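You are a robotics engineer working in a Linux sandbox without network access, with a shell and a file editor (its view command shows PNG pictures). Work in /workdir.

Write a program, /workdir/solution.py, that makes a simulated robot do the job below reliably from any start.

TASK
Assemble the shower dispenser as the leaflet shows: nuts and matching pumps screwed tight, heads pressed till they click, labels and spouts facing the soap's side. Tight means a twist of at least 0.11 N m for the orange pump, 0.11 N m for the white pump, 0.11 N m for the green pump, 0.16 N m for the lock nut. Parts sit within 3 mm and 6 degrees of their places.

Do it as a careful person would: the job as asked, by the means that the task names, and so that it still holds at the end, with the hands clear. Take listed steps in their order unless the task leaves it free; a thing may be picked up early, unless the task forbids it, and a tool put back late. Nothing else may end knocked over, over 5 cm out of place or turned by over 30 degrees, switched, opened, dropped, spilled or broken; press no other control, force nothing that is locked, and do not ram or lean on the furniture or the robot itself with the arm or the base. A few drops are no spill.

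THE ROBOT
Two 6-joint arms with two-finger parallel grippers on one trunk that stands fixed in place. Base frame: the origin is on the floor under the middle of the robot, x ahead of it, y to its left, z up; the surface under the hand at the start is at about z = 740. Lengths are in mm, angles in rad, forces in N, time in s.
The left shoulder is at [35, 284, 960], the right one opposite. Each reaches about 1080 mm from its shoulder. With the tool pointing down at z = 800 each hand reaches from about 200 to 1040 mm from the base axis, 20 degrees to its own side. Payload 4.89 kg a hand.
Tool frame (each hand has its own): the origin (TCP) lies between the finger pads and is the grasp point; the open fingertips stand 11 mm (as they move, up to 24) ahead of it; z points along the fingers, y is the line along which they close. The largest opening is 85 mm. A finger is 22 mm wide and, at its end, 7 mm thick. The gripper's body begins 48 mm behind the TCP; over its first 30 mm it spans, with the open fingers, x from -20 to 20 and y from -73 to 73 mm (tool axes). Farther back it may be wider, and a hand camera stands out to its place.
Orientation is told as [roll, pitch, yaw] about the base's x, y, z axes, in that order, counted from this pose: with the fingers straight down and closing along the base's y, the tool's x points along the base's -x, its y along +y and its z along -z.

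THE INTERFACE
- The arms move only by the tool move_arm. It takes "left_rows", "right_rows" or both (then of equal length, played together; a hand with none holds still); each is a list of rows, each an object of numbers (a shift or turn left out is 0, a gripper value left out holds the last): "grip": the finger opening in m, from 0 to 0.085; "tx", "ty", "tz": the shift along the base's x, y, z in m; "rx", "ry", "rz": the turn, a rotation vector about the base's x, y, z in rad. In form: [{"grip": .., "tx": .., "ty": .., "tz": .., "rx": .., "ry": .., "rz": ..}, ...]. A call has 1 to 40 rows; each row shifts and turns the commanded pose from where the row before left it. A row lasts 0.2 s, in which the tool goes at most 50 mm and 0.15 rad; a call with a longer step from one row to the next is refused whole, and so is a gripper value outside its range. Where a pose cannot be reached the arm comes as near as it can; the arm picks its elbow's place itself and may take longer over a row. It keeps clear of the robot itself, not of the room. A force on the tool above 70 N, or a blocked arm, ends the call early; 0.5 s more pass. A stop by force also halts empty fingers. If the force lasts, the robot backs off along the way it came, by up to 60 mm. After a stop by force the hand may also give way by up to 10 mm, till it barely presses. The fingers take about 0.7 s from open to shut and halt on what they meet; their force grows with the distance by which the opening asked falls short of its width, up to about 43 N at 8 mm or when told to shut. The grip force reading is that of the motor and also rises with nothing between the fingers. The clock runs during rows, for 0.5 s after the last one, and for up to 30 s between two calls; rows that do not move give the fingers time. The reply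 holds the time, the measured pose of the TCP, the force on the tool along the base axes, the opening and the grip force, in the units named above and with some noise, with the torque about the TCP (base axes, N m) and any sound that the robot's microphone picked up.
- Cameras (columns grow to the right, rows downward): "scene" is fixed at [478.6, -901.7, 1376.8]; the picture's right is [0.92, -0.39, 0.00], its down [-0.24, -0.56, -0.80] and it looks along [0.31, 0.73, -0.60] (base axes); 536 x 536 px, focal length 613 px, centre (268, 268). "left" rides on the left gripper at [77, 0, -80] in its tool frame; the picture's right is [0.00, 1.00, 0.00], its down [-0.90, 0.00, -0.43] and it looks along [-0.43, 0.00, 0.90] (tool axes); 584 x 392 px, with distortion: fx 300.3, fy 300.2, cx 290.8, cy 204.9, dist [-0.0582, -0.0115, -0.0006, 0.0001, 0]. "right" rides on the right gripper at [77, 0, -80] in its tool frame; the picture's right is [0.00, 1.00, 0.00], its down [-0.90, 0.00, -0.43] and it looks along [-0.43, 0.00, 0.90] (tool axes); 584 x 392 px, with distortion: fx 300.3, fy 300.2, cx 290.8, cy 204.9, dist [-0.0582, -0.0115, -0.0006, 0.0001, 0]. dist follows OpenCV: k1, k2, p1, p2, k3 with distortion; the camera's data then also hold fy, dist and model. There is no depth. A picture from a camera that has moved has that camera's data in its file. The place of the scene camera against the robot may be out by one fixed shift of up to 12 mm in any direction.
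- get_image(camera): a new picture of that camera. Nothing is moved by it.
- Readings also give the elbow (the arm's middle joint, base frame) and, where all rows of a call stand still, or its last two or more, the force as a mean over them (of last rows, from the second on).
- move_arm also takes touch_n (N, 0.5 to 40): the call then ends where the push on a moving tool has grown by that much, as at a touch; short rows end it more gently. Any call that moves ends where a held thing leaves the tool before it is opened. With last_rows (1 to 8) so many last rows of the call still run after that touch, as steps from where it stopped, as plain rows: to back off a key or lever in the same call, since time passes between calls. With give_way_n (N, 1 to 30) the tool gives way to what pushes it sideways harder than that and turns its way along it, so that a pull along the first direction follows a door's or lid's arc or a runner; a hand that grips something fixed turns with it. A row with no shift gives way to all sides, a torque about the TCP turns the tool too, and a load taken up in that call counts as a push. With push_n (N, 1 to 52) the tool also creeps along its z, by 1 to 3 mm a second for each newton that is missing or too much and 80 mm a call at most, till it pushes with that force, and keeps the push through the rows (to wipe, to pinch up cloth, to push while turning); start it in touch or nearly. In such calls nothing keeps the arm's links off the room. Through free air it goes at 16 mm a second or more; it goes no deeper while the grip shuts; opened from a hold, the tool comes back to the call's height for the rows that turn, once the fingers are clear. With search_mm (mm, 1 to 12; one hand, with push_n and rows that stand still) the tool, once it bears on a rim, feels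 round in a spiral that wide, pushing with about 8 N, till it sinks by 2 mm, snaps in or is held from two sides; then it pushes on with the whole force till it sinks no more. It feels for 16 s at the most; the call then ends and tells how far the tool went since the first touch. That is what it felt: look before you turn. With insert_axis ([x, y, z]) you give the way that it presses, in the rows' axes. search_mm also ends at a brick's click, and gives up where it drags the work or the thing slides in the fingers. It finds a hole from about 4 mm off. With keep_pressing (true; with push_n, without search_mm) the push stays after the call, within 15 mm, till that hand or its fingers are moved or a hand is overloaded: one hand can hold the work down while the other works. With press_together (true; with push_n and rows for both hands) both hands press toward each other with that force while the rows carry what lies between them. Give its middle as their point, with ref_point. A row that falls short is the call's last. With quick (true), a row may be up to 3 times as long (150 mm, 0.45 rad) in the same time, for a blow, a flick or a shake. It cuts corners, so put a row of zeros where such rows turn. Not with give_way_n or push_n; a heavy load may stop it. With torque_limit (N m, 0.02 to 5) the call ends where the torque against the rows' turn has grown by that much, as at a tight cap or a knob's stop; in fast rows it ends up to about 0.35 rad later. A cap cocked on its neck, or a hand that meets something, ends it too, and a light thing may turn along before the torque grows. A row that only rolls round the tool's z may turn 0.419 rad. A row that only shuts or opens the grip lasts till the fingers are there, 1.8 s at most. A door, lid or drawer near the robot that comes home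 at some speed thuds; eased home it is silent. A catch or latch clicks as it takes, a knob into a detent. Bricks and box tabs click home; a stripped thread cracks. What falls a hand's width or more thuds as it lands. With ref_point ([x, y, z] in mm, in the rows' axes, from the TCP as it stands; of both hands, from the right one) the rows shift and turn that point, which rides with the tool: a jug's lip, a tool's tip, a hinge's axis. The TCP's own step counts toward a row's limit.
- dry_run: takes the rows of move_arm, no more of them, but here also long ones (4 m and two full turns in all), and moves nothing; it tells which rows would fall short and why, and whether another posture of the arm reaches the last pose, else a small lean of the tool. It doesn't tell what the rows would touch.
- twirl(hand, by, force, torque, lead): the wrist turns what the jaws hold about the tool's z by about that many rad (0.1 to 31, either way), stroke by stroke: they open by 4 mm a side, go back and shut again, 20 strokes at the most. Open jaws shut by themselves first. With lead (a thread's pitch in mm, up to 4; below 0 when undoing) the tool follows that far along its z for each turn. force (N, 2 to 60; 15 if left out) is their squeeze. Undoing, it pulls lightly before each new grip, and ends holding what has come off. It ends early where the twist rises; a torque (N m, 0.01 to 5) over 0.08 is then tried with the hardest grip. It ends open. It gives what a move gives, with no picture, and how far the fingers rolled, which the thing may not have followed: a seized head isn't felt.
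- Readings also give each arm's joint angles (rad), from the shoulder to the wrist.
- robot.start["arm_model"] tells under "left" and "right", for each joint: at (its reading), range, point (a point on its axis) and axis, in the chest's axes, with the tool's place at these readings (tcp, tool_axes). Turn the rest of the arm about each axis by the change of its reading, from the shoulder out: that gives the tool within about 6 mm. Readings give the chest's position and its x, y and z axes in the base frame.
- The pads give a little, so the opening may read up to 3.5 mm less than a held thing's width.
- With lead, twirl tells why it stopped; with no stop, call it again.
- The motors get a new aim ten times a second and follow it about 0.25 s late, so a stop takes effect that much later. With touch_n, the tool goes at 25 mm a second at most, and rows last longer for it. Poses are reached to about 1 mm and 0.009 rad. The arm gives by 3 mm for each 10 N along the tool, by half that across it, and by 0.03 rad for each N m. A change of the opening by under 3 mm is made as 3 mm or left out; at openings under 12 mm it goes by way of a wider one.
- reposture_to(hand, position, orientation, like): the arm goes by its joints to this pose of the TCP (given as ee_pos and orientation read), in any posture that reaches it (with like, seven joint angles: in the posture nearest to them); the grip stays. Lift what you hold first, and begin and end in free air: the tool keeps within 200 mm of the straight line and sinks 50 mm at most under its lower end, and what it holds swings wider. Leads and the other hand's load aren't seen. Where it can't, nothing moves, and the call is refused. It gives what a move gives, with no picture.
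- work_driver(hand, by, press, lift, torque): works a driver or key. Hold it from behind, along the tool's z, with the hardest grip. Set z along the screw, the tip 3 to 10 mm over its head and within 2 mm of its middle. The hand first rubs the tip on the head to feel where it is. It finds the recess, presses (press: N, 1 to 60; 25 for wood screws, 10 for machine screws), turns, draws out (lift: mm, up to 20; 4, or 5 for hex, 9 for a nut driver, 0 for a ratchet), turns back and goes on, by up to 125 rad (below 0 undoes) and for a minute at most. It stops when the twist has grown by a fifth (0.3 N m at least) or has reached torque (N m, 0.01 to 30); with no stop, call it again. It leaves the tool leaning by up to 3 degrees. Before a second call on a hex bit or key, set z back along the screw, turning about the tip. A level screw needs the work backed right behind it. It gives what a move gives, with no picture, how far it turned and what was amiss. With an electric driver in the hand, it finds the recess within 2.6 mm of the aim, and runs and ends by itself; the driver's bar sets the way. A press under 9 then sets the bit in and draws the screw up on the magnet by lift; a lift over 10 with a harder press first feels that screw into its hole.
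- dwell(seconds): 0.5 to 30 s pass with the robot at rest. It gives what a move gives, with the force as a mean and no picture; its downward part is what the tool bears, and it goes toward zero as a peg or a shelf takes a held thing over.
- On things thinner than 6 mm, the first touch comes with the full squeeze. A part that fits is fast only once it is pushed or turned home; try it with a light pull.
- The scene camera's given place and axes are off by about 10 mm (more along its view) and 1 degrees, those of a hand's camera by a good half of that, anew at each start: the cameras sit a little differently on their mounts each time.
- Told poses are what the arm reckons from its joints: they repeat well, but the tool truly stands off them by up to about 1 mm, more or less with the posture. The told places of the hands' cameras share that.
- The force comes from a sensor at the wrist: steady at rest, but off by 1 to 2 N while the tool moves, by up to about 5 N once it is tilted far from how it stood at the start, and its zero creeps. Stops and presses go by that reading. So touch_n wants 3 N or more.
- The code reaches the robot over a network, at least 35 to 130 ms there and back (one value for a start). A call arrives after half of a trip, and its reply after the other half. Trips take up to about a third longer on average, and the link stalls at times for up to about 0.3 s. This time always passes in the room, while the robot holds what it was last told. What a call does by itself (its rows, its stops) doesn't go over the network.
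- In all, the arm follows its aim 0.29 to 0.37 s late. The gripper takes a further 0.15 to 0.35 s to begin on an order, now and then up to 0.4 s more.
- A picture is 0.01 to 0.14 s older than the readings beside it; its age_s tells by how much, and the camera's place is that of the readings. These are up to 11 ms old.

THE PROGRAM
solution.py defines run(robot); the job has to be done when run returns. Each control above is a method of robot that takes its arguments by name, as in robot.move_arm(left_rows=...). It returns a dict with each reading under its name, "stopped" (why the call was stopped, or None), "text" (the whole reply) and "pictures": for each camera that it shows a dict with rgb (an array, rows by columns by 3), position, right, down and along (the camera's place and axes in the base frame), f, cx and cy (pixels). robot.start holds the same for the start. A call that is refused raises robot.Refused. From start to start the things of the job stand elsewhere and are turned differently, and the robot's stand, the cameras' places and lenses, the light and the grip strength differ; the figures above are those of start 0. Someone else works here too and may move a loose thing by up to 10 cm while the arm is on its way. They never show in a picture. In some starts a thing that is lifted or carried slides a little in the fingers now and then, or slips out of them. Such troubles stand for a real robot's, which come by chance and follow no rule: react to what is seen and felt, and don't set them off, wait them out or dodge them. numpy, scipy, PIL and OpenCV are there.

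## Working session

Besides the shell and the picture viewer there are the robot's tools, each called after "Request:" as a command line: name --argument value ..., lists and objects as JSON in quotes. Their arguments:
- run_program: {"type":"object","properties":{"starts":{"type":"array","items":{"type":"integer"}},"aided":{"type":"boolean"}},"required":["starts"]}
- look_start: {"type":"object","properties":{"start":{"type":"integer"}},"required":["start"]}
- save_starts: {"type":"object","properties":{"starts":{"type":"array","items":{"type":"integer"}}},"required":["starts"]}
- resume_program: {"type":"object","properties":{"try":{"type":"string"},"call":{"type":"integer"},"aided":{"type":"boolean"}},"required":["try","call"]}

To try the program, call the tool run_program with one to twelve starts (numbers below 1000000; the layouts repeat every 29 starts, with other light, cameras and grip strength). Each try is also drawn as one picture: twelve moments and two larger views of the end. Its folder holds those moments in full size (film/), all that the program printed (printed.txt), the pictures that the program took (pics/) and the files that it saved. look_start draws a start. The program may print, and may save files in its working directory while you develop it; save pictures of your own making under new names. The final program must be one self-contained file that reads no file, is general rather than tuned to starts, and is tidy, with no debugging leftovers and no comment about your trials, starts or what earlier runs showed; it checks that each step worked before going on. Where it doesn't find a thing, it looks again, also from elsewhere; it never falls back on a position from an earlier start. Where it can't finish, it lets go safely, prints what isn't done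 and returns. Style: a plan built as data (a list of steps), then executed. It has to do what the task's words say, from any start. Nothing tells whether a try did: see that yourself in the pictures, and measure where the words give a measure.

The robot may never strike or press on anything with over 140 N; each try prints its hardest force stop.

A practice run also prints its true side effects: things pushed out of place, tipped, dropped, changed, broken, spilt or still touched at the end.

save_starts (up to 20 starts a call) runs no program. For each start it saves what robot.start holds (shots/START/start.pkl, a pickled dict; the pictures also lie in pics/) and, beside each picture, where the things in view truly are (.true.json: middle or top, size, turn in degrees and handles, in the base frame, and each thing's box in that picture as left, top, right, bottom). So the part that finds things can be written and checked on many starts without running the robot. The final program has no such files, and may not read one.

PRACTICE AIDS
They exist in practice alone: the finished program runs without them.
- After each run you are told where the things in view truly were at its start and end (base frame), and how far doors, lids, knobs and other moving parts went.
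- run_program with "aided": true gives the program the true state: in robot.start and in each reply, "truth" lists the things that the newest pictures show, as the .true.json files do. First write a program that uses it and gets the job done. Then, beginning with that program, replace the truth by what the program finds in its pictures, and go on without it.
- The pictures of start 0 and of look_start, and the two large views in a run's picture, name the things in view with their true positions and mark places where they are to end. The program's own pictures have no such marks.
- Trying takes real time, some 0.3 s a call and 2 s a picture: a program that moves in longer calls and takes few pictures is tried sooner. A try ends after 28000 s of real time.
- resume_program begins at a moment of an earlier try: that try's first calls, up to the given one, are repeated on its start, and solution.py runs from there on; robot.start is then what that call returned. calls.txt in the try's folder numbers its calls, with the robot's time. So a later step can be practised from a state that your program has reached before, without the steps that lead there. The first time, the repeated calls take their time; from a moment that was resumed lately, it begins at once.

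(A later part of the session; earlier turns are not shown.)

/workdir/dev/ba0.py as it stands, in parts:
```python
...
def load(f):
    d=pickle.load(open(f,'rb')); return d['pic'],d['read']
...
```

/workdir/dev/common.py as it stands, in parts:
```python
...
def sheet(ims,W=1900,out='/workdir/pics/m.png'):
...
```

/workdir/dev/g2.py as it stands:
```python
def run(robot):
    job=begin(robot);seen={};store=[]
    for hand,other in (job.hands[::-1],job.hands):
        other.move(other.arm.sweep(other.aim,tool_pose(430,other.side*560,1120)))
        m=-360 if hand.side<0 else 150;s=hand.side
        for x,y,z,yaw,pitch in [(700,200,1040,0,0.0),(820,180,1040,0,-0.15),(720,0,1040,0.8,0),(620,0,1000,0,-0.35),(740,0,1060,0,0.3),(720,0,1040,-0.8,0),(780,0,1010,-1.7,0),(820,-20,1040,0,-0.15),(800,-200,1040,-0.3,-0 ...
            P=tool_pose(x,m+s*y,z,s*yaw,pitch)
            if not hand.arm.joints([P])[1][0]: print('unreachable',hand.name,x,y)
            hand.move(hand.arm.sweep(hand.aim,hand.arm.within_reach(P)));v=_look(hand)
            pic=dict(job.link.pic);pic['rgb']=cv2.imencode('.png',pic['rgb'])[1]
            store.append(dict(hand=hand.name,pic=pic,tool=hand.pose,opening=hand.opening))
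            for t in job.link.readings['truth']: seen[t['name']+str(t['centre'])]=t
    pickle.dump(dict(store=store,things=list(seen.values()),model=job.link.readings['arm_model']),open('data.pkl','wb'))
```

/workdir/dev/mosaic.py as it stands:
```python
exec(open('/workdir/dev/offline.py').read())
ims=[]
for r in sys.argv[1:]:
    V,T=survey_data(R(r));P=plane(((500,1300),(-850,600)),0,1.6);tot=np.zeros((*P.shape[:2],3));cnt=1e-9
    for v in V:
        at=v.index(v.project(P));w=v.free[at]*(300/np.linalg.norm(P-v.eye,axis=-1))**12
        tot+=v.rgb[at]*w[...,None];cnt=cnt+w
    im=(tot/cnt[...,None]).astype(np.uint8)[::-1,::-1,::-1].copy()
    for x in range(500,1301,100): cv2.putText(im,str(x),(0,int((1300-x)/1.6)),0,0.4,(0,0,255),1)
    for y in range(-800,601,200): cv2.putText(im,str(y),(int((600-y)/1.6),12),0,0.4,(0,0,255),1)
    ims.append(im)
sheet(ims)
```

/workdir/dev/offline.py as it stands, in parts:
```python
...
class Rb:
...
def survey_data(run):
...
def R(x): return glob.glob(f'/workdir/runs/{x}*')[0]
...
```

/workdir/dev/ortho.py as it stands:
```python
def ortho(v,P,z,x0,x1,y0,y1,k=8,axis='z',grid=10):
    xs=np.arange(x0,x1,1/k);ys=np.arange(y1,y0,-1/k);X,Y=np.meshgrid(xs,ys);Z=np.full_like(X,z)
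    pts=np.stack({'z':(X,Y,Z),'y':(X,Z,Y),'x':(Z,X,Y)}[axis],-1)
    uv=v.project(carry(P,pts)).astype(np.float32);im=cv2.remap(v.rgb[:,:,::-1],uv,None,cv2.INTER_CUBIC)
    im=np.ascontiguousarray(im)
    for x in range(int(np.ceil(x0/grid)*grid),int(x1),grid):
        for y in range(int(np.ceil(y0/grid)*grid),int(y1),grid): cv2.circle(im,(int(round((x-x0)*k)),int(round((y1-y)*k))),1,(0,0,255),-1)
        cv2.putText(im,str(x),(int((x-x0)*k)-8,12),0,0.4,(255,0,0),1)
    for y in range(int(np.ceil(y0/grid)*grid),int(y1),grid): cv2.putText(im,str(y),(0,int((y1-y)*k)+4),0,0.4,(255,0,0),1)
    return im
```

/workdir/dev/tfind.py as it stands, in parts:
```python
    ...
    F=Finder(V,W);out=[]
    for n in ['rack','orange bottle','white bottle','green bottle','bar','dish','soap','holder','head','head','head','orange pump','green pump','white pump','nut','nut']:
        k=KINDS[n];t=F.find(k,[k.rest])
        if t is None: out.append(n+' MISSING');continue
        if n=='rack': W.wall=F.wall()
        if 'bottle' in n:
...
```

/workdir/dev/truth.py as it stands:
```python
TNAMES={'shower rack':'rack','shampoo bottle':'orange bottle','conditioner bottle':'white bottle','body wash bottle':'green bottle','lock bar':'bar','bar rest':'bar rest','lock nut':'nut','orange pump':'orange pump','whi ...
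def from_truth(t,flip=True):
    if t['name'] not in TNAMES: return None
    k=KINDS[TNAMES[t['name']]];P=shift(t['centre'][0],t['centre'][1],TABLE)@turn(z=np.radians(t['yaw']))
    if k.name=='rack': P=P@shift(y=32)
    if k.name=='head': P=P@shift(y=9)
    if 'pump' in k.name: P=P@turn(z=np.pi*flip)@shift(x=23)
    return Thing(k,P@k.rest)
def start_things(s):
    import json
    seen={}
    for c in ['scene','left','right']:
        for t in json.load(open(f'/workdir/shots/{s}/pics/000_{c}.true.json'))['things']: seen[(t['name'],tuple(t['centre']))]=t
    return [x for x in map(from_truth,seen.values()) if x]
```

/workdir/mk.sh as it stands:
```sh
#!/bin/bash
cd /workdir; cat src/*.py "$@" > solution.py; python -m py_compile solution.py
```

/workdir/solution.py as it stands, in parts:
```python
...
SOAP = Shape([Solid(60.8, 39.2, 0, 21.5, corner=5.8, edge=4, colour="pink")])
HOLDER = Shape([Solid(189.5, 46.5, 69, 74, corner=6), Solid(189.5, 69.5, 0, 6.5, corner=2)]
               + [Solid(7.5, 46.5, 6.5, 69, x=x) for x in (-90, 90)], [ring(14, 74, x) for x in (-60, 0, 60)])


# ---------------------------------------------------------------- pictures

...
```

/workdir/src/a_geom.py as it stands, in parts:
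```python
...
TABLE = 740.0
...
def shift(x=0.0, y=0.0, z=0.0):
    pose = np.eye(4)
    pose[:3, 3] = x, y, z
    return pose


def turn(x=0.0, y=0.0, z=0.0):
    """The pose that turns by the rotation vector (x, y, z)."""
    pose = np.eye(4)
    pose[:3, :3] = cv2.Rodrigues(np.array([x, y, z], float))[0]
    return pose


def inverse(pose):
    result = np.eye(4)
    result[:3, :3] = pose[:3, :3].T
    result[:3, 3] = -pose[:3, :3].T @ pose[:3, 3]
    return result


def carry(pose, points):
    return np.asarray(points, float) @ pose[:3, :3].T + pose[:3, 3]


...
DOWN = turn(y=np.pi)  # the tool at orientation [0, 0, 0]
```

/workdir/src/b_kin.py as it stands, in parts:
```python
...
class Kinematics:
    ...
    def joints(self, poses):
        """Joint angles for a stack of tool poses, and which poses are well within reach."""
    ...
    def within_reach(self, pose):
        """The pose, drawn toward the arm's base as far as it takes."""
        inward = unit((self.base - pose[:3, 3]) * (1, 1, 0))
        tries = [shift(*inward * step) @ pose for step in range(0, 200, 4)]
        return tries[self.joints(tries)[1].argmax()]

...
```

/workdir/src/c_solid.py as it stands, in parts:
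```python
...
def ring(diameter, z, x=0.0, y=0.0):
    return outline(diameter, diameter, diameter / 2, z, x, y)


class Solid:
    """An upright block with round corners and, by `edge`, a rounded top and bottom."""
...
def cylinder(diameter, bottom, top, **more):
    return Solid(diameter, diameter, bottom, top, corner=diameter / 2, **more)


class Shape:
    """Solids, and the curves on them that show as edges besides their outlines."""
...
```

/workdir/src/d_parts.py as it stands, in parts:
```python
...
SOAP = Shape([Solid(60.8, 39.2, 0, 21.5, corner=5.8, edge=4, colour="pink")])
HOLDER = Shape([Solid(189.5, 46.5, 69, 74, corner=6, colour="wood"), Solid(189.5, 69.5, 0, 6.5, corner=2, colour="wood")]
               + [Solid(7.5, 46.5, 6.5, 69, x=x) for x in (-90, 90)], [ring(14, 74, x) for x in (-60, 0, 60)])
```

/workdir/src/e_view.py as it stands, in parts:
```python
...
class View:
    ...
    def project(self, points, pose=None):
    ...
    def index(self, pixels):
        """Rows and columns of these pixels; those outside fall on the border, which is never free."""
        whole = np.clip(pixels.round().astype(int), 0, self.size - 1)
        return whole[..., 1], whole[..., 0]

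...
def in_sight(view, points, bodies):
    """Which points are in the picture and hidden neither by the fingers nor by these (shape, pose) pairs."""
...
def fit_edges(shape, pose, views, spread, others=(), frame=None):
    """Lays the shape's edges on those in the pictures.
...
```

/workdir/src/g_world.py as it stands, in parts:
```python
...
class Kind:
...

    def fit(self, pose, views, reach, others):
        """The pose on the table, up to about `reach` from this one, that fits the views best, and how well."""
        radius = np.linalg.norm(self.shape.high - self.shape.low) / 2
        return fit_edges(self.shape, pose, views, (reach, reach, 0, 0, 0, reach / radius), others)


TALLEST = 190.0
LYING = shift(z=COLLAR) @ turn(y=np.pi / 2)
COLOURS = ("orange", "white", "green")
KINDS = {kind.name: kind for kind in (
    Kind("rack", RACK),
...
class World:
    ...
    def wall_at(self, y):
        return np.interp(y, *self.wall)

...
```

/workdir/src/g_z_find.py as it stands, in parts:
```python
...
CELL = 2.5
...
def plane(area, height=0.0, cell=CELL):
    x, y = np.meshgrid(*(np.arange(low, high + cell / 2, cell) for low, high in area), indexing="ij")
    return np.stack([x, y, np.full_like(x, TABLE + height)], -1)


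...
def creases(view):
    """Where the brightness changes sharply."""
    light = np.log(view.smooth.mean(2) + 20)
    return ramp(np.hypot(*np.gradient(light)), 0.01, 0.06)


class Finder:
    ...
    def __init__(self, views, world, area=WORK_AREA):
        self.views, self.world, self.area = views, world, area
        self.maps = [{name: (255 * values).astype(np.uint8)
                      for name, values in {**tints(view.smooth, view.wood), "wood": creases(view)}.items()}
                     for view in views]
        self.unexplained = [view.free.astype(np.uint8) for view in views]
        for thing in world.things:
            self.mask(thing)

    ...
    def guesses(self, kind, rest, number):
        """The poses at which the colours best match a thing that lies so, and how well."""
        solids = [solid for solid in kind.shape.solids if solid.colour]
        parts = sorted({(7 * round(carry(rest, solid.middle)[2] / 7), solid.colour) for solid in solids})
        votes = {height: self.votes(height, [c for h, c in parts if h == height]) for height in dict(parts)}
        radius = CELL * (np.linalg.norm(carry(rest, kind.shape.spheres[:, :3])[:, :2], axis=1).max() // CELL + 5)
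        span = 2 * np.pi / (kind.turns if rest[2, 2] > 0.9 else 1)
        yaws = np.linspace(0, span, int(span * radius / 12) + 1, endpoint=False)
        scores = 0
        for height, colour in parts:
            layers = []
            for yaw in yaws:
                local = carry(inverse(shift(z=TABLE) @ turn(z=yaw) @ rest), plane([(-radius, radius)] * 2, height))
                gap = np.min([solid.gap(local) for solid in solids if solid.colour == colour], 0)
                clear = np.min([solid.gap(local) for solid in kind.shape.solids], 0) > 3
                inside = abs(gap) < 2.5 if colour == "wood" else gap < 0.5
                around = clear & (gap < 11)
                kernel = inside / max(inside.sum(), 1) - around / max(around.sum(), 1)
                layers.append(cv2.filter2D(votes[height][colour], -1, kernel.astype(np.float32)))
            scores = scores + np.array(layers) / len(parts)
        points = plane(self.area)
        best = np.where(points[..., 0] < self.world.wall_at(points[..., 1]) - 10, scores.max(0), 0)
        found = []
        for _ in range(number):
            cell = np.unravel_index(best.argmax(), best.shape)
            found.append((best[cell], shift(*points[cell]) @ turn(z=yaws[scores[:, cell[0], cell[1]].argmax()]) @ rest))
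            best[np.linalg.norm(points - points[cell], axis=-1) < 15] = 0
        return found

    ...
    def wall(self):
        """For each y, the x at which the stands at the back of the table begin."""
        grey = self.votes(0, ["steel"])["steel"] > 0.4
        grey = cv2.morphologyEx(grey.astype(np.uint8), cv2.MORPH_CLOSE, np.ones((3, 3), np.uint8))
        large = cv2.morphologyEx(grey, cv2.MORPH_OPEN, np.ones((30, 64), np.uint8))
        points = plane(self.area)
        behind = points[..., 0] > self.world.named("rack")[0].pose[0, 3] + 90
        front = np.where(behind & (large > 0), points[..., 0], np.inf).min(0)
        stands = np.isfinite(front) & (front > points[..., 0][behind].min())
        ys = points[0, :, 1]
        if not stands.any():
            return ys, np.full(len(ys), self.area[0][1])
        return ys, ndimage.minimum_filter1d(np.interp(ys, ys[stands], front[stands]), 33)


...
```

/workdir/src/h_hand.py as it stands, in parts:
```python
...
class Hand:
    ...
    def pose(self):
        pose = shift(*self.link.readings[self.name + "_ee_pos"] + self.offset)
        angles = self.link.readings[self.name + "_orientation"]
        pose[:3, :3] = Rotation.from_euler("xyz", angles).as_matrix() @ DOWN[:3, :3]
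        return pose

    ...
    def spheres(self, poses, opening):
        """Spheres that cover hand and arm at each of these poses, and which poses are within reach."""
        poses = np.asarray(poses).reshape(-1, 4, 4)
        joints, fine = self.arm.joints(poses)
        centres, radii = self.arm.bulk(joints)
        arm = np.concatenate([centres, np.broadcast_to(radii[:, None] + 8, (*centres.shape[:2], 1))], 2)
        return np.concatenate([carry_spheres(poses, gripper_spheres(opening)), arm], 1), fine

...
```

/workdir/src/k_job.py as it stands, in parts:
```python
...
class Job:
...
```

View /workdir/pics/m.png

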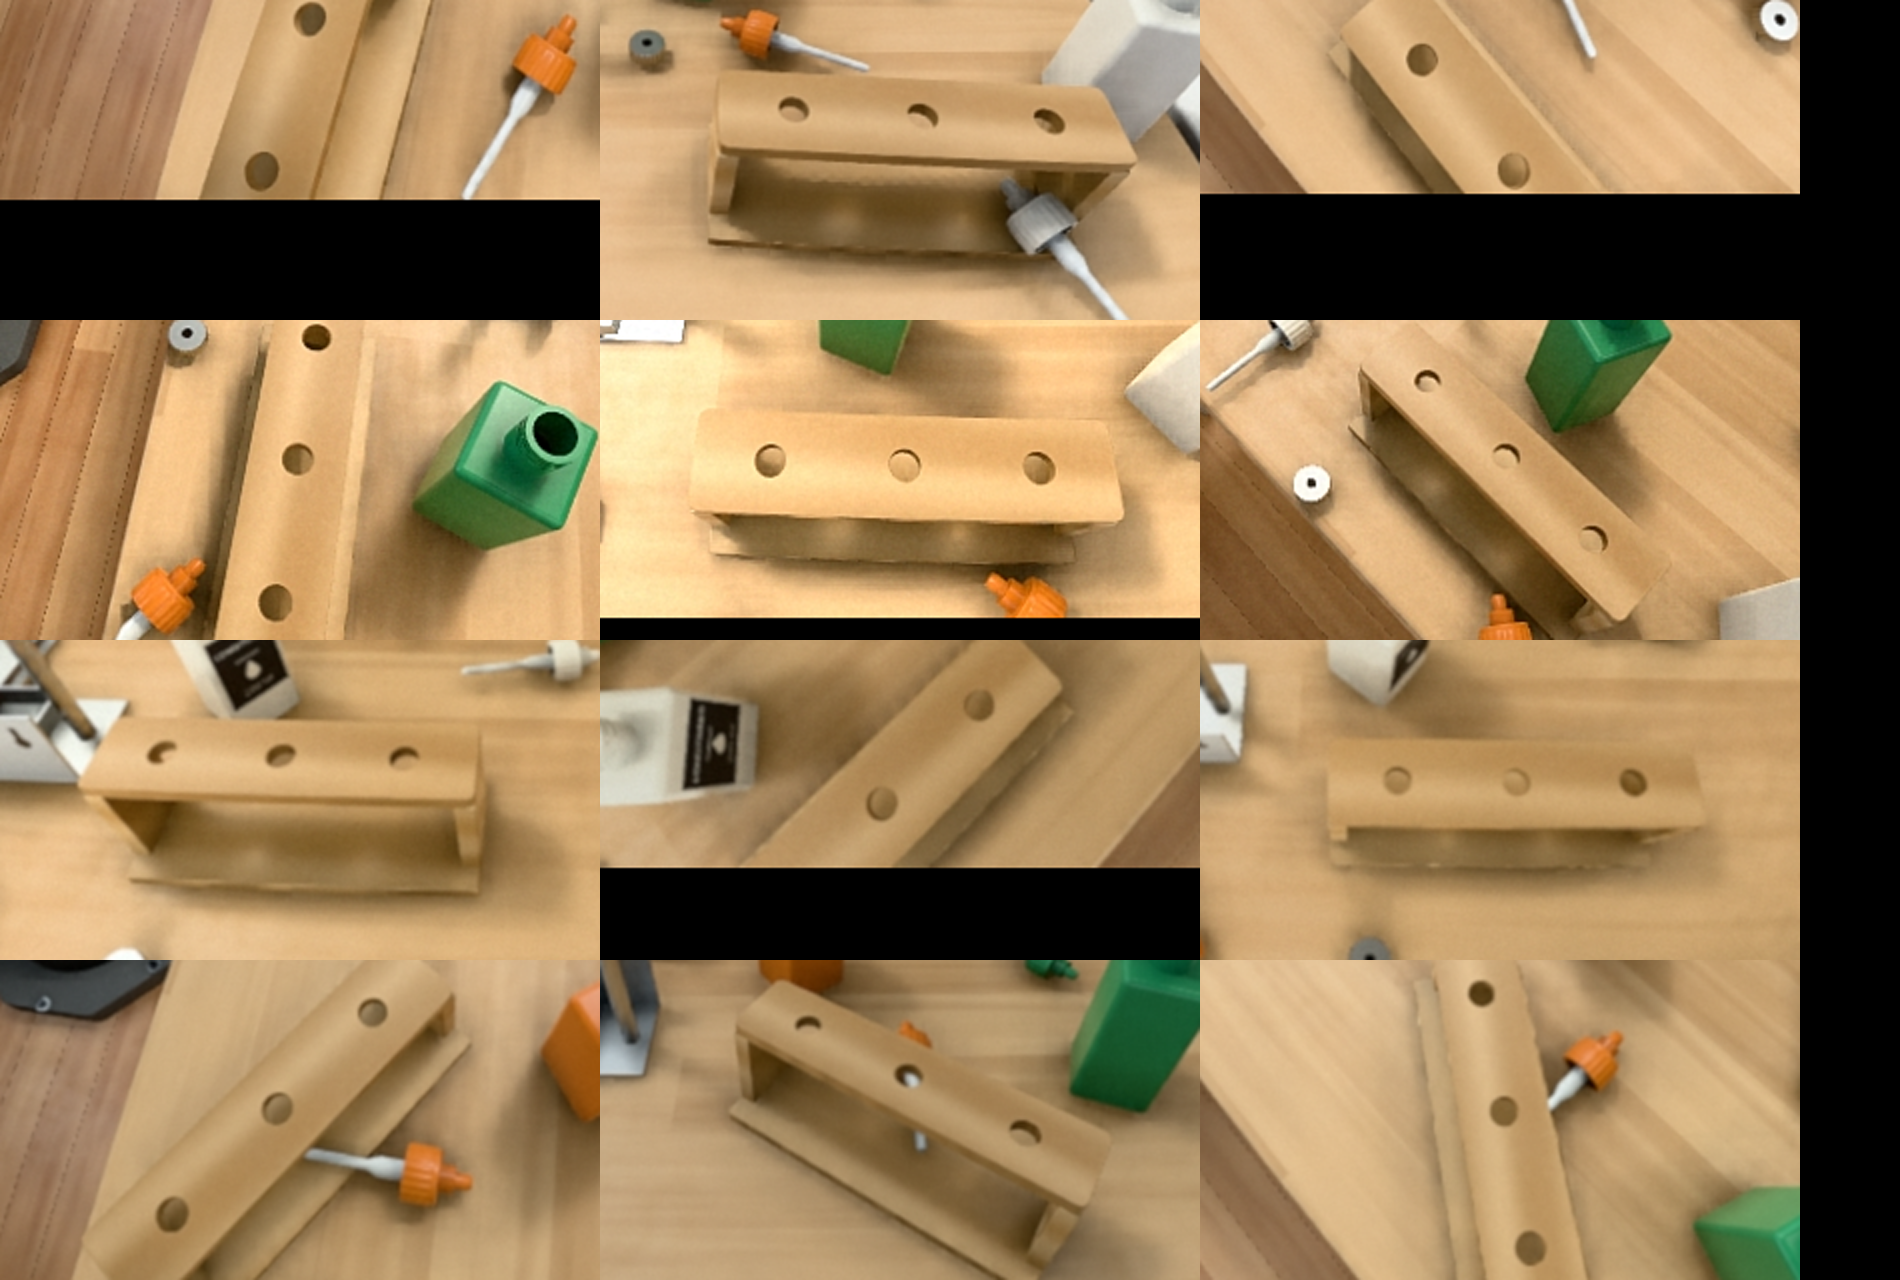

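```bash
cd /workdir; export OMP_NUM_THREADS=1 OPENBLAS_NUM_THREADS=1; python - <<'E'
import re
p='src/d_parts.py';s=open(p).read()
s=s[:s.index('HOLDER = ')]+'''HOLDER = Shape([Solid(189.5, 46.5, 69, 74, corner=6), Solid(189.5, 69.5, 0, 6.5, corner=2)]
               + [Solid(7.5, 46.5, 6.5, 69, x=x) for x in (-90, 90)]
               + [cylinder(16, 72, 73.5, x=x, colour="creased", traced=False) for x in (-60, 0, 60)],
               [ring(14, 74, x) for x in (-60, 0, 60)])
'''
open(p,'w').write(s)
p='src/g_world.py';s=open(p).read()
a=s.index('    def fit(');b=s.index('TALLEST')
s=s[:a]+'''    def fit(self, pose, views, reach, others):
        """The pose, up to about `reach` from this one along the table, that fits the views best, and how well."""
        radius = np.linalg.norm(np.ptp(carry(pose, self.shape.spheres[:, :3])[:, :2], axis=0)) / 2
        if abs(pose[2, 2]) > 0.9:
            return fit_edges(self.shape, pose, views, (reach, reach, 0, 0, 0, reach / radius), others)
        frame = shift(*pose[:3, 3]) @ turn(z=np.arctan2(pose[1, 2], pose[0, 2]))  # lying, maybe propped up
        return fit_edges(self.shape, pose, views, (reach, reach, reach / 2, 0, reach / 60, reach / radius), others, frame)


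'''+s[b:]
open(p,'w').write(s)
p='src/g_z_find.py';s=open(p).read()
s=s.replace('"wood": creases(view)','"creased": creases(view)')
a=s.index('        solids = [solid for solid in kind.shape.solids if solid.colour]');b=s.index('        points = plane(self.area)\n        best')
s=s[:a]+'''        solids = [solid for solid in kind.shape.solids if solid.colour]
        parts = set()
        for solid in solids:
            heights = carry(rest, solid.points)[:, 2]
            levels = (heights.min() + 7, heights.max() - 7) if np.ptp(heights) > 40 else (heights.mean(),)
            parts |= {(3 * round(level / 3), solid.colour) for level in levels}
        votes = {height: self.votes(height, [c for h, c in parts if h == height]) for height in dict(parts)}
        radius = CELL * (np.linalg.norm(carry(rest, kind.shape.spheres[:, :3])[:, :2], axis=1).max() // CELL + 5)
        span = 2 * np.pi / (kind.turns if rest[2, 2] > 0.9 else 1)
        yaws = np.linspace(0, span, int(span * radius / 8) + 1, endpoint=False)
        scores = 0
        for height, colour in parts:
            layers = []
            for yaw in yaws:
                local = carry(inverse(shift(z=TABLE) @ turn(z=yaw) @ rest), plane([(-radius, radius)] * 2, height))
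                gaps = np.array([solid.gap(local) for solid in solids])
                gap = gaps[[solid.colour == colour for solid in solids]].min(0)
                inside, around = gap < 1, (gaps.min(0) > 3) & (gap < 11)
                kernel = inside / max(inside.sum(), 1) - around / max(around.sum(), 1)
                layers.append(cv2.filter2D(votes[height][colour], -1, kernel.astype(np.float32)))
            scores = scores + np.array(layers) / len(parts)
'''+s[b:]
open(p,'w').write(s)
p='dev/tfind.py';s=open(p).read()
s=s.replace("'soap','holder','head','head','head','orange pump','green pump','white pump','nut','nut']","'soap','head','head','head','orange pump','green pump','holder','white pump','nut','nut']")
open(p,'w').write(s)
E
V=1 python dev/tfind.py 018_start72
```

```text
  guess rack [ 795. -165.  740.] 0.68 0.82 4
  guess rack [ 794. -165.  740.] 0.48 0.68 4
  guess rack [ 795. -165.  740.] 0.47 0.82 4
  guess orange bottle [ 895. -482.  740.] 0.41 0.96 4
  guess orange bottle [ 895. -482.  740.] 0.26 0.96 4
  guess orange bottle [ 892. -477.  740.] 0.25 0.37 4
  guess white bottle [572. 480. 740.] 0.25 0.41 2
  guess white bottle [ 731. -635.  740.] 0.24 0.83 4
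  guess white bottle [ 612. -727.  740.] 0.24 0.26 2
  guess green bottle [ 856. -390.  740.] 0.5 0.9 4
  guess green bottle [ 856. -390.  740.] 0.3 0.9 4
  guess green bottle [ 861. -408.  740.] 0.3 0.31 4
  guess bar [654.  75. 752.] 0.67 0.91 4
  guess bar [654.  75. 752.] 0.6 0.91 4
  guess bar [654.  98. 752.] 0.59 0.54 4
  guess dish [915.  86. 740.] 0.94 0.7 4
  guess dish [915.  86. 740.] 0.59 0.7 4
  guess dish [911.  85. 740.] 0.58 0.64 4
  guess soap [805.  67. 740.] 0.88 0.88 4
  guess head [744. 186. 740.] 0.51 0.97 4
  guess head [922. -12. 740.] 0.47 0.9 4
  guess head [895. -86. 740.] 0.45 0.88 4
  guess head [922. -12. 740.] 0.47 0.9 4
  guess head [895. -86. 740.] 0.45 0.88 4
  guess head [895. -86. 740.] 0.45 0.88 4
  guess head [ 571. -762.  740.] 0.28 0.43 2
  guess orange pump [ 785. -435.  755.] 0.77 0.95 4
  guess green pump [ 630. -218.  754.] 0.78 0.88 4
  guess holder [ 679. -490.  740.] 0.62 0.64 4
  guess holder [ 675. -550.  740.] 0.42 0.4 4
  guess holder [ 716. -670.  740.] 0.41 0.29 2
  guess white pump [1004.  145.  753.] 0.43 0.59 4
  guess white pump [ 981. -364.  753.] 0.42 0.62 4
  guess white pump [ 980. -552.  754.] 0.42 0.52 4
  guess nut [ 847. -566.  740.] 0.69 1.0 4
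  guess nut [ 779. -362.  740.] 0.67 1.0 4
  guess nut [1012.  206.  740.] 0.45 0.51 4
  guess nut [ 779. -362.  740.] 0.67 1.0 4
  guess nut [1012.  206.  740.] 0.45 0.51 4
  guess nut [ 988. -262.  740.] 0.42 0.19 4
018_start72 23s ['[ nan  nan 1.61 0.11]', '[ nan 0.05 0.11  nan]', '[ nan 0.04 0.06 0.07]', 'white pump off 403.7 0.35'] [ 992.5  992.5 1005.  1005.  1052.5]
```

```bash
cd /workdir; export OMP_NUM_THREADS=1 OPENBLAS_NUM_THREADS=1; python - <<'E'
p='src/g_z_find.py';s=open(p).read()
s=s.replace("np.ones((30, 64), np.uint8))","np.ones((9, 61), np.uint8))").replace("self.world.wall_at(points[..., 1]) - 10","self.world.wall_at(points[..., 1]) - 18")
open(p,'w').write(s)
p='dev/tfind.py';s=open(p).read()
s=s.replace("['rack','orange bottle','white bottle','green bottle','bar',","['rack','bar','orange bottle','white bottle','green bottle',").replace("if n=='rack'","if n=='bar'")
open(p,'w').write(s)
E
V=1 python dev/tfind.py 018_start72 | tail -12;  python dev/tfind.py 018_start65 018_start75 007_start29 007_start30 007_start31 007_start36
```

```text
  guess orange pump [ 785. -435.  755.] 0.77 0.95 4
  guess green pump [ 630. -218.  754.] 0.78 0.88 4
  guess holder [ 679. -490.  740.] 0.62 0.64 4
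  guess holder [ 675. -550.  740.] 0.42 0.4 4
  guess holder [ 716. -670.  740.] 0.41 0.29 2
  guess white pump [ 602. -715.  754.] 0.4 0.29 3
  guess white pump [1152. -713.  754.] 0.39 0.27 2
  guess white pump [ 602. -765.  754.] 0.35 0.29 3
  guess nut [ 847. -566.  740.] 0.69 1.0 4
  guess nut [ 779. -362.  740.] 0.67 1.0 4
  guess nut [ 779. -362.  740.] 0.67 1.0 4
018_start72 22s ['[ nan  nan 1.61 0.11]', '[ nan 0.05 0.11  nan]', '[ nan 0.04 0.06 0.07]', 'white pump MISSING'] [ 990.   987.5 1002.5 1002.5 1010. ]
018_start65 21s ['[ nan 0.01 0.26 1.37]', '[ nan  nan 0.08 1.76]', '[ nan 0.04 0.3  0.11]', 'head off 0.3 2.22'] [1090.  1087.5 1077.5 1070.  1067.5]
018_start75 21s ['[0.19  nan 1.46 0.19]', '[0.05 0.04 0.1  2.  ]', '[ nan 0.33 1.33 0.28]'] [1210.   987.5  987.5 1035.   982.5]
007_start29 19s ['[ nan  nan 1.78 0.12]', '[ nan 1.86 0.08  nan]', '[0.13  nan 1.4  0.36]'] [ 987.5  987.5  987.5 1025.  1025. ]
007_start30 16s ['[ nan  nan 0.09 0.07]', '[ nan 0.03 0.15 1.87]', '[ nan 0.07 0.08  nan]', 'orange pump off 148.6 2.43', 'green pump off 457.8 1.32', 'white pump MISSING'] [987.5 987.5 987.5 982.5 982.5]
007_start31 16s ['[ nan 0.12 0.34  nan]', '[ nan 1.33 0.17  nan]', '[ nan 0.11 1.26  nan]', 'green pump off 33.4 1.58'] [1010.   987.5  987.5  990.  1002.5]
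007_start36 15s ['[ nan  nan 0.39 1.39]', '[ nan  nan 0.09 1.7 ]', '[ nan 0.07 0.24 0.1 ]', 'head off 0.9 2.20'] [1092.5 1090.  1080.  1072.5 1070. ]
```

```bash
cd /workdir; export OMP_NUM_THREADS=1 OPENBLAS_NUM_THREADS=1; V=1 python dev/tfind.py 007_start30 | grep -v bottle | tail -22; python dev/mosaic.py 007_start30 007_start31; python - <<'E'
import pickle
for s in (30,31):
    d=pickle.load(open(f'/workdir/runs/007_start{s}/data.pkl','rb'));T=d['things'];T=T.values() if isinstance(T,dict) else T
    for t in T:
        if t['name'].endswith('pump'): print(s,t)
E
```

```text
  guess head [884. -13. 740.] 0.48 0.85 4
  guess head [ 947. -793.  740.] 0.38 0.38 4
  guess head [884. -13. 740.] 0.48 0.85 4
  guess head [ 947. -793.  740.] 0.38 0.38 4
  guess head [ 581. -703.  740.] 0.38 0.34 3
  guess orange pump [ 772. -427.  756.] 0.56 0.66 4
  guess orange pump [ 664. -123.  753.] 0.42 0.78 4
  guess orange pump [ 865. -544.  755.] 0.4 0.9 4
  guess green pump [ 664. -123.  753.] 0.42 0.78 4
  guess green pump [ 664. -123.  754.] 0.32 0.77 4
  guess green pump [ 667. -105.  757.] 0.32 0.4 4
  guess holder [ 707. -411.  740.] 0.67 0.63 4
  guess holder [ 741. -362.  740.] 0.44 0.41 4
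  guess holder [ 673. -460.  740.] 0.44 0.45 4
  guess white pump [1161. -778.  755.] 0.36 0.29 1
  guess white pump [1154. -764.  754.] 0.35 0.34 1
  guess white pump [ 603. -664.  753.] 0.35 0.25 4
  guess nut [837. 103. 740.] 0.75 0.98 4
  guess nut [ 629. -104.  740.] 0.63 0.77 4
  guess nut [ 629. -104.  740.] 0.63 0.77 4
  guess nut [ 754. -421.  740.] 0.42 0.53 4
007_start30 15s ['[ nan  nan 0.09 0.07]', '[ nan 0.03 0.15 1.87]', '[ nan 0.07 0.08  nan]', 'orange pump off 148.6 2.43', 'green pump off 457.8 1.32', 'white pump MISSING'] [987.5 987.5 987.5 982.5 982.5]
30 {'name': 'orange pump', 'centre': [750.0, -426.0, 754.0], 'size': [29.0, 29.0, 97.0], 'yaw': 178.0, 'tilt': 90, 'foot_top_z': [740.0, 769.0]}
30 {'name': 'white pump', 'centre': [672.0, -142.0, 754.0], 'size': [29.0, 29.0, 97.0], 'yaw': 23.0, 'tilt': 90, 'foot_top_z': [733.0, 775.0]}
30 {'name': 'green pump', 'centre': [882.0, -529.0, 754.0], 'size': [29.0, 29.0, 97.0], 'yaw': 38.0, 'tilt': 90, 'foot_top_z': [740.0, 769.0]}
31 {'name': 'orange pump', 'centre': [815.0, -340.0, 754.0], 'size': [29.0, 29.0, 97.0], 'yaw': -44.0, 'tilt': 90, 'foot_top_z': [740.0, 769.0]}
31 {'name': 'white pump', 'centre': [932.0, -223.0, 754.0], 'size': [29.0, 29.0, 97.0], 'yaw': 55.0, 'tilt': 90, 'foot_top_z': [740.0, 769.0]}
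31 {'name': 'green pump', 'centre': [853.0, -136.0, 754.0], 'size': [29.0, 29.0, 97.0], 'yaw': 177.0, 'tilt': 90, 'foot_top_z': [736.0, 772.0]}
```

View /workdir/pics/m.png

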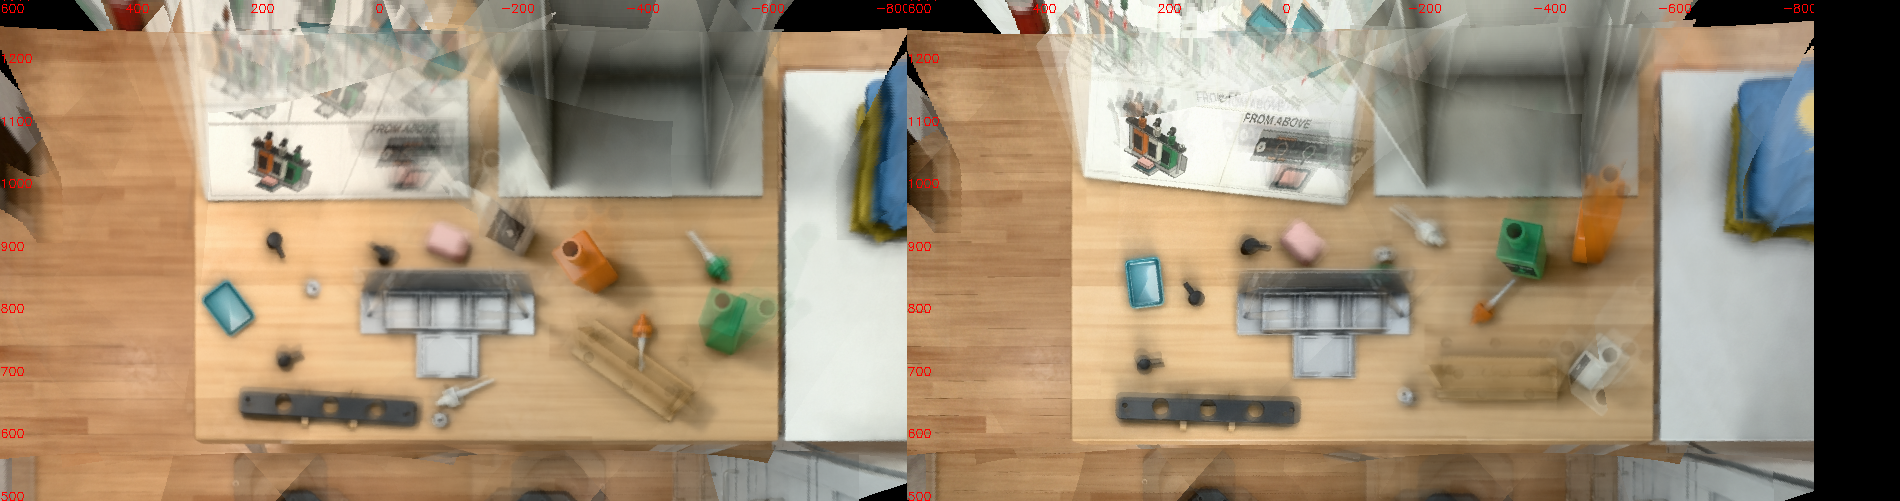

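```bash
cd /workdir; export OMP_NUM_THREADS=1 OPENBLAS_NUM_THREADS=1; cat > dev/t1.py <<'E'
exec(open('/workdir/dev/offline.py').read())
ims=[];V,T=survey_data(R(sys.argv[1]));c=np.array([float(x) for x in sys.argv[2:5]])
vs=sorted(V,key=lambda v:np.linalg.norm(v.eye-c))
vs=[v for v in vs if in_sight(v,np.array([c]),[])[0]][:int(os.environ.get('N',6))]
for v in vs:
    p=v.project(c[None])[0].astype(int);im=cv2.copyMakeBorder(v.rgb,150,150,150,150,0)[p[1]+90:p[1]+210,p[0]+75:p[0]+225]
    ims.append(cv2.resize(im[::-1,::-1,::-1],None,fx=4,fy=4,interpolation=cv2.INTER_CUBIC))
sheet(ims)
E
python dev/t1.py 007_start31 860 -136 754; python - <<'E'
import json,glob
for s in range(29):
    seen={}
    for c in ['scene','left','right']:
        for t in json.load(open(f'/workdir/shots/{s}/pics/000_{c}.true.json'))['things']: seen[(t['name'],tuple(t['centre']))]=t
    print(s,[(t['name'][0],t['centre'][2],t['tilt'],t['foot_top_z']) for t in seen.values() if t['name'].endswith('pump') and (t['foot_top_z']!=[740,769])], [t['name'] for t in seen.values() if not t['name'].endswith('pump') and t.get('tilt',0)>1])
E
```

```text
0 [] []
1 [('w', 754.0, 90, [733.0, 775.0])] []
2 [] []
3 [('o', 755.0, 93, [735.0, 775.0])] []
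4 [('w', 754.0, 90, [736.0, 772.0]), ('g', 754.0, 75, [726.0, 783.0])] []
5 [] []
6 [] []
7 [] []
8 [] []
9 [('w', 754.0, 90, [733.0, 775.0]), ('g', 754.0, 90, [736.0, 772.0])] []
10 [] []
11 [('o', 755.0, 90, [739.0, 770.0])] []
12 [] []
13 [('g', 754.0, 90, [733.0, 775.0])] []
14 [('w', 762.0, 90, [744.0, 780.0])] []
15 [] []
16 [] []
17 [] []
18 [('o', 754.0, 90, [736.0, 772.0]), ('w', 752.0, 81, [727.0, 777.0])] []
19 [] []
20 [] []
21 [('w', 762.0, 90, [748.0, 777.0])] []
22 [('o', 754.0, 90, [736.0, 772.0])] []
23 [('w', 755.0, 90, [739.0, 770.0])] []
24 [] []
25 [] []
26 [('g', 755.0, 90, [738.0, 771.0])] []
27 [] []
28 [] []
```

View /workdir/pics/m.png

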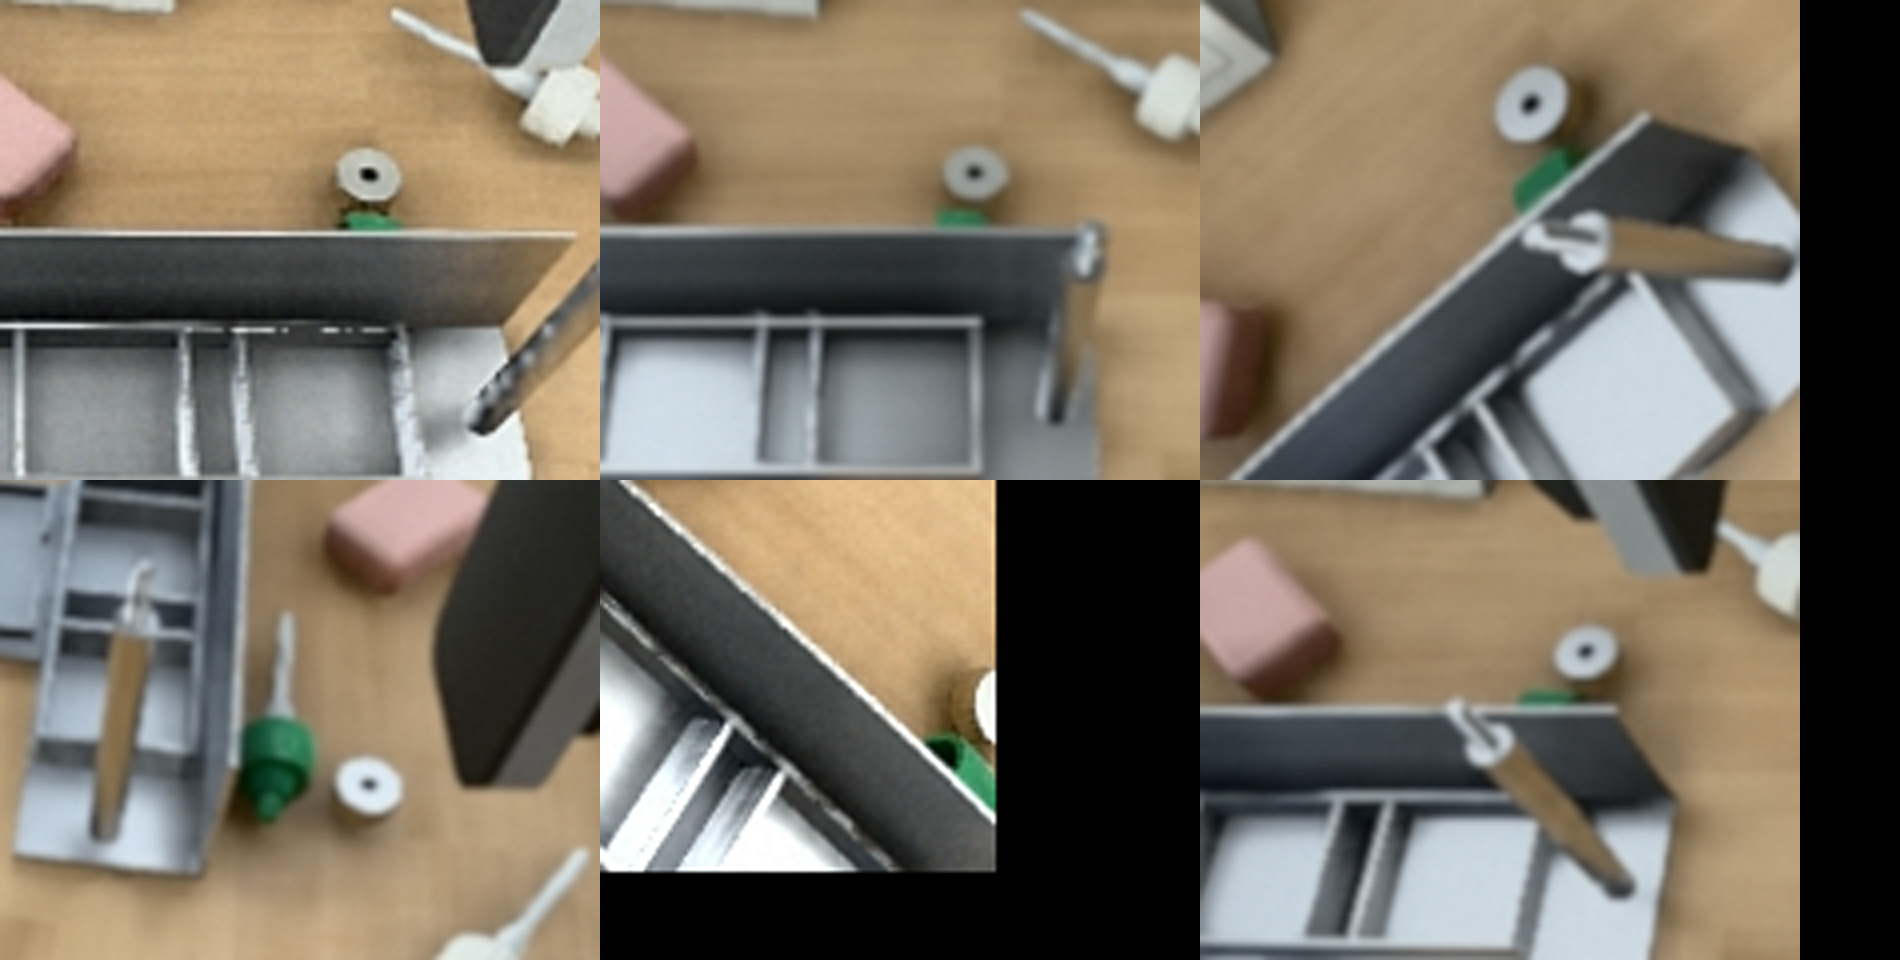

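```bash
cd /workdir; export OMP_NUM_THREADS=1 OPENBLAS_NUM_THREADS=1; cat > dev/t2.py <<'E'
exec(open('/workdir/dev/offline.py').read())
job=Job(Rb(0));print(job.link.readings['arm_model']['left']['range'])
for h in job.hands:
    m=-360 if h.side<0 else 150;s=h.side
    for y in (-200,0,180):
        for yaw in (-2.7,2.7):
            for pitch in (0,0.2,0.4):
                P=shift(1000,m+s*y,1035)@turn(y=-pitch)@turn(z=s*yaw)@DOWN;Q=h.arm.within_reach(P);j,f=h.arm.joints([Q])
                print(h.name,y,yaw,pitch,f,Q[:3,3].round(),carry(Q,[77,0,-80]).round(),j[0].round(2))
E
python dev/t2.py
```

```text
[[-2.96706, 2.96706], [-1.65806, 1.95477], [0.0, 0.0], [0.03491, 2.86234], [-1.15192, 4.76475], [-2.96706, 2.96706], [-3.05433, 3.05433]]
left -200 -2.7 0 [ True] [ 825.   38. 1035.] [ 894.   71. 1115.] [-0.31  1.04  0.27 -0.   -0.    2.39]
left -200 -2.7 0.2 [ True] [ 871.   14. 1035.] [ 924.   47. 1127.] [-0.33  1.08  0.25  0.19  0.06  2.37]
left -200 -2.7 0.4 [ True] [ 914.   -7. 1035.] [ 947.   26. 1136.] [-0.36  1.13  0.23  0.38  0.14  2.37]
left -200 2.7 0 [False] [1000.  -50. 1035.] [1070.  -83. 1115.] [-0.34  1.25  0.   -0.    0.   -3.04]
left -200 2.7 0.2 [False] [1000.  -50. 1035.] [1052.  -83. 1127.] [-0.35  1.26  0.    0.19  0.07 -3.05]
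left -200 2.7 0.4 [False] [1000.  -50. 1035.] [1033.  -83. 1136.] [-0.37  1.28  0.    0.38  0.14 -3.04]
left 0 -2.7 0 [ True] [ 881.  184. 1035.] [ 950.  217. 1115.] [-0.12  1.03  0.29 -0.   -0.    2.58]
left 0 -2.7 0.2 [ True] [ 935.  169. 1035.] [ 987.  202. 1127.] [-0.14  1.08  0.26  0.2   0.03  2.56]
left 0 -2.7 0.4 [ True] [ 985.  154. 1035.] [1018.  187. 1136.] [-0.16  1.14  0.22  0.4   0.06  2.56]
left 0 2.7 0 [ True] [ 881.  184. 1035.] [ 950.  151. 1115.] [-0.12  1.03  0.29 -0.    0.   -2.82]
left 0 2.7 0.2 [ True] [ 935.  169. 1035.] [ 987.  136. 1127.] [-0.14  1.08  0.26  0.2   0.03 -2.84]
left 0 2.7 0.4 [ True] [ 985.  154. 1035.] [1018.  122. 1136.] [-0.16  1.14  0.22  0.4   0.06 -2.84]
left 180 -2.7 0 [ True] [ 912.  338. 1035.] [ 982.  371. 1115.] [ 0.06  1.05  0.25 -0.   -0.    2.76]
left 180 -2.7 0.2 [ True] [ 968.  333. 1035.] [1020.  366. 1127.] [ 0.05  1.08  0.25  0.2  -0.01  2.75]
left 180 -2.7 0.4 [ True] [1000.  330. 1035.] [1033.  363. 1136.] [ 0.05  1.    0.5   0.4  -0.02  2.75]
left 180 2.7 0 [ True] [ 912.  338. 1035.] [ 982.  305. 1115.] [ 0.06  1.05  0.25 -0.    0.   -2.64]
left 180 2.7 0.2 [ True] [ 968.  333. 1035.] [1020.  300. 1127.] [ 0.05  1.08  0.25  0.2  -0.01 -2.65]
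left 180 2.7 0.4 [ True] [1000.  330. 1035.] [1033.  297. 1136.] [ 0.05  1.    0.5   0.4  -0.02 -2.65]
right -200 -2.7 0 [ True] [ 884. -192. 1035.] [ 954. -225. 1115.] [ 0.11  1.04  0.27 -0.    0.   -2.59]
right -200 -2.7 0.2 [ True] [ 938. -177. 1035.] [ 991. -210. 1127.] [ 0.13  1.09  0.24  0.2  -0.03 -2.57]
right -200 -2.7 0.4 [ True] [ 985. -164. 1035.] [1018. -197. 1136.] [ 0.14  1.11  0.28  0.4  -0.06 -2.57]
right -200 2.7 0 [ True] [ 884. -192. 1035.] [ 954. -159. 1115.] [ 0.11  1.04  0.27 -0.   -0.    2.81]
right -200 2.7 0.2 [ True] [ 938. -177. 1035.] [ 991. -144. 1127.] [ 0.13  1.09  0.24  0.2  -0.03  2.83]
right -200 2.7 0.4 [ True] [ 985. -164. 1035.] [1018. -131. 1136.] [ 0.14  1.11  0.28  0.4  -0.06  2.83]
right 0 -2.7 0 [ True] [ 916. -365. 1035.] [ 986. -398. 1115.] [-0.09  1.06  0.22 -0.    0.   -2.79]
right 0 -2.7 0.2 [ True] [ 968. -362. 1035.] [1020. -395. 1127.] [-0.09  1.06  0.29  0.2   0.02 -2.79]
right 0 -2.7 0.4 [ True] [1000. -360. 1035.] [1033. -393. 1136.] [-0.09  0.98  0.53  0.4   0.03 -2.78]
right 0 2.7 0 [ True] [ 916. -365. 1035.] [ 986. -332. 1115.] [-0.09  1.06  0.22 -0.   -0.    2.61]
right 0 2.7 0.2 [ True] [ 968. -362. 1035.] [1020. -329. 1127.] [-0.09  1.06  0.29  0.2   0.02  2.61]
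right 0 2.7 0.4 [ True] [1000. -360. 1035.] [1033. -327. 1136.] [-0.09  0.98  0.53  0.4   0.03  2.62]
right 180 -2.7 0 [False] [1000. -540. 1035.] [1070. -573. 1115.] [-0.27  1.21  0.   -0.    0.   -2.97]
right 180 -2.7 0.2 [False] [1000. -540. 1035.] [1052. -573. 1127.] [-0.28  1.22  0.    0.19  0.06 -2.98]
right 180 -2.7 0.4 [False] [1000. -540. 1035.] [1033. -573. 1136.] [-0.3   1.01  0.47  0.38  0.11 -2.98]
right 180 2.7 0 [ True] [ 909. -528. 1035.] [ 978. -495. 1115.] [-0.28  1.04  0.26 -0.   -0.    2.42]
right 180 2.7 0.2 [ True] [ 964. -535. 1035.] [1017. -503. 1127.] [-0.29  1.08  0.25  0.19  0.06  2.42]
right 180 2.7 0.4 [ True] [1000. -540. 1035.] [1033. -507. 1136.] [-0.3   1.01  0.47  0.38  0.11  2.42]
```

```bash
cd /workdir; df -h . | tail -1; python - <<'E'
p='dev/g2.py';s=open(p).read()
a=s.index('[(700,200');b=s.index(':\n            P=')
s=s[:a]+'[(700,200,1040,0,0),(820,180,1040,0,-0.15),(720,0,1040,0.8,0),(620,0,1000,0,-0.35),(740,0,1060,0,0.3),(700,-200,1040,0,0),(800,-200,1040,-0.3,-0.15),(720,0,1040,-0.8,0),(780,0,1010,-1.7,0),(880,-200,1040,-2.45,0),(900,-20,1040,-2.45,0),(900,170,1040,-2.45,0)]'+s[b:]
s=s.replace("            if not hand.arm.joints([P])[1][0]: print('unreachable',hand.name,x,y)\n","")
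open(p,'w').write(s)
E
./mk.sh dev/truth.py dev/aided.py dev/g2.py; cat dev/g2.py | head -8
```

```text
/dev/vda        252G  2.0G   80G   3% /
def run(robot):
    job=begin(robot);seen={};store=[]
    for hand,other in (job.hands[::-1],job.hands):
        other.move(other.arm.sweep(other.aim,tool_pose(430,other.side*560,1120)))
        m=-360 if hand.side<0 else 150;s=hand.side
        for x,y,z,yaw,pitch in [(700,200,1040,0,0),(820,180,1040,0,-0.15),(720,0,1040,0.8,0),(620,0,1000,0,-0.35),(740,0,1060,0,0.3),(700,-200,1040,0,0),(800,-200,1040,-0.3,-0.15),(720,0,1040,-0.8,0),(780,0,1010,-1.7,0),(880,-200,1040,-2.45,0),(900,-20,1040,-2.45,0),(900,170,1040,-2.45,0)]:
            P=tool_pose(x,m+s*y,z,s*yaw,pitch)
            hand.move(hand.arm.sweep(hand.aim,hand.arm.within_reach(P)));v=_look(hand)
```

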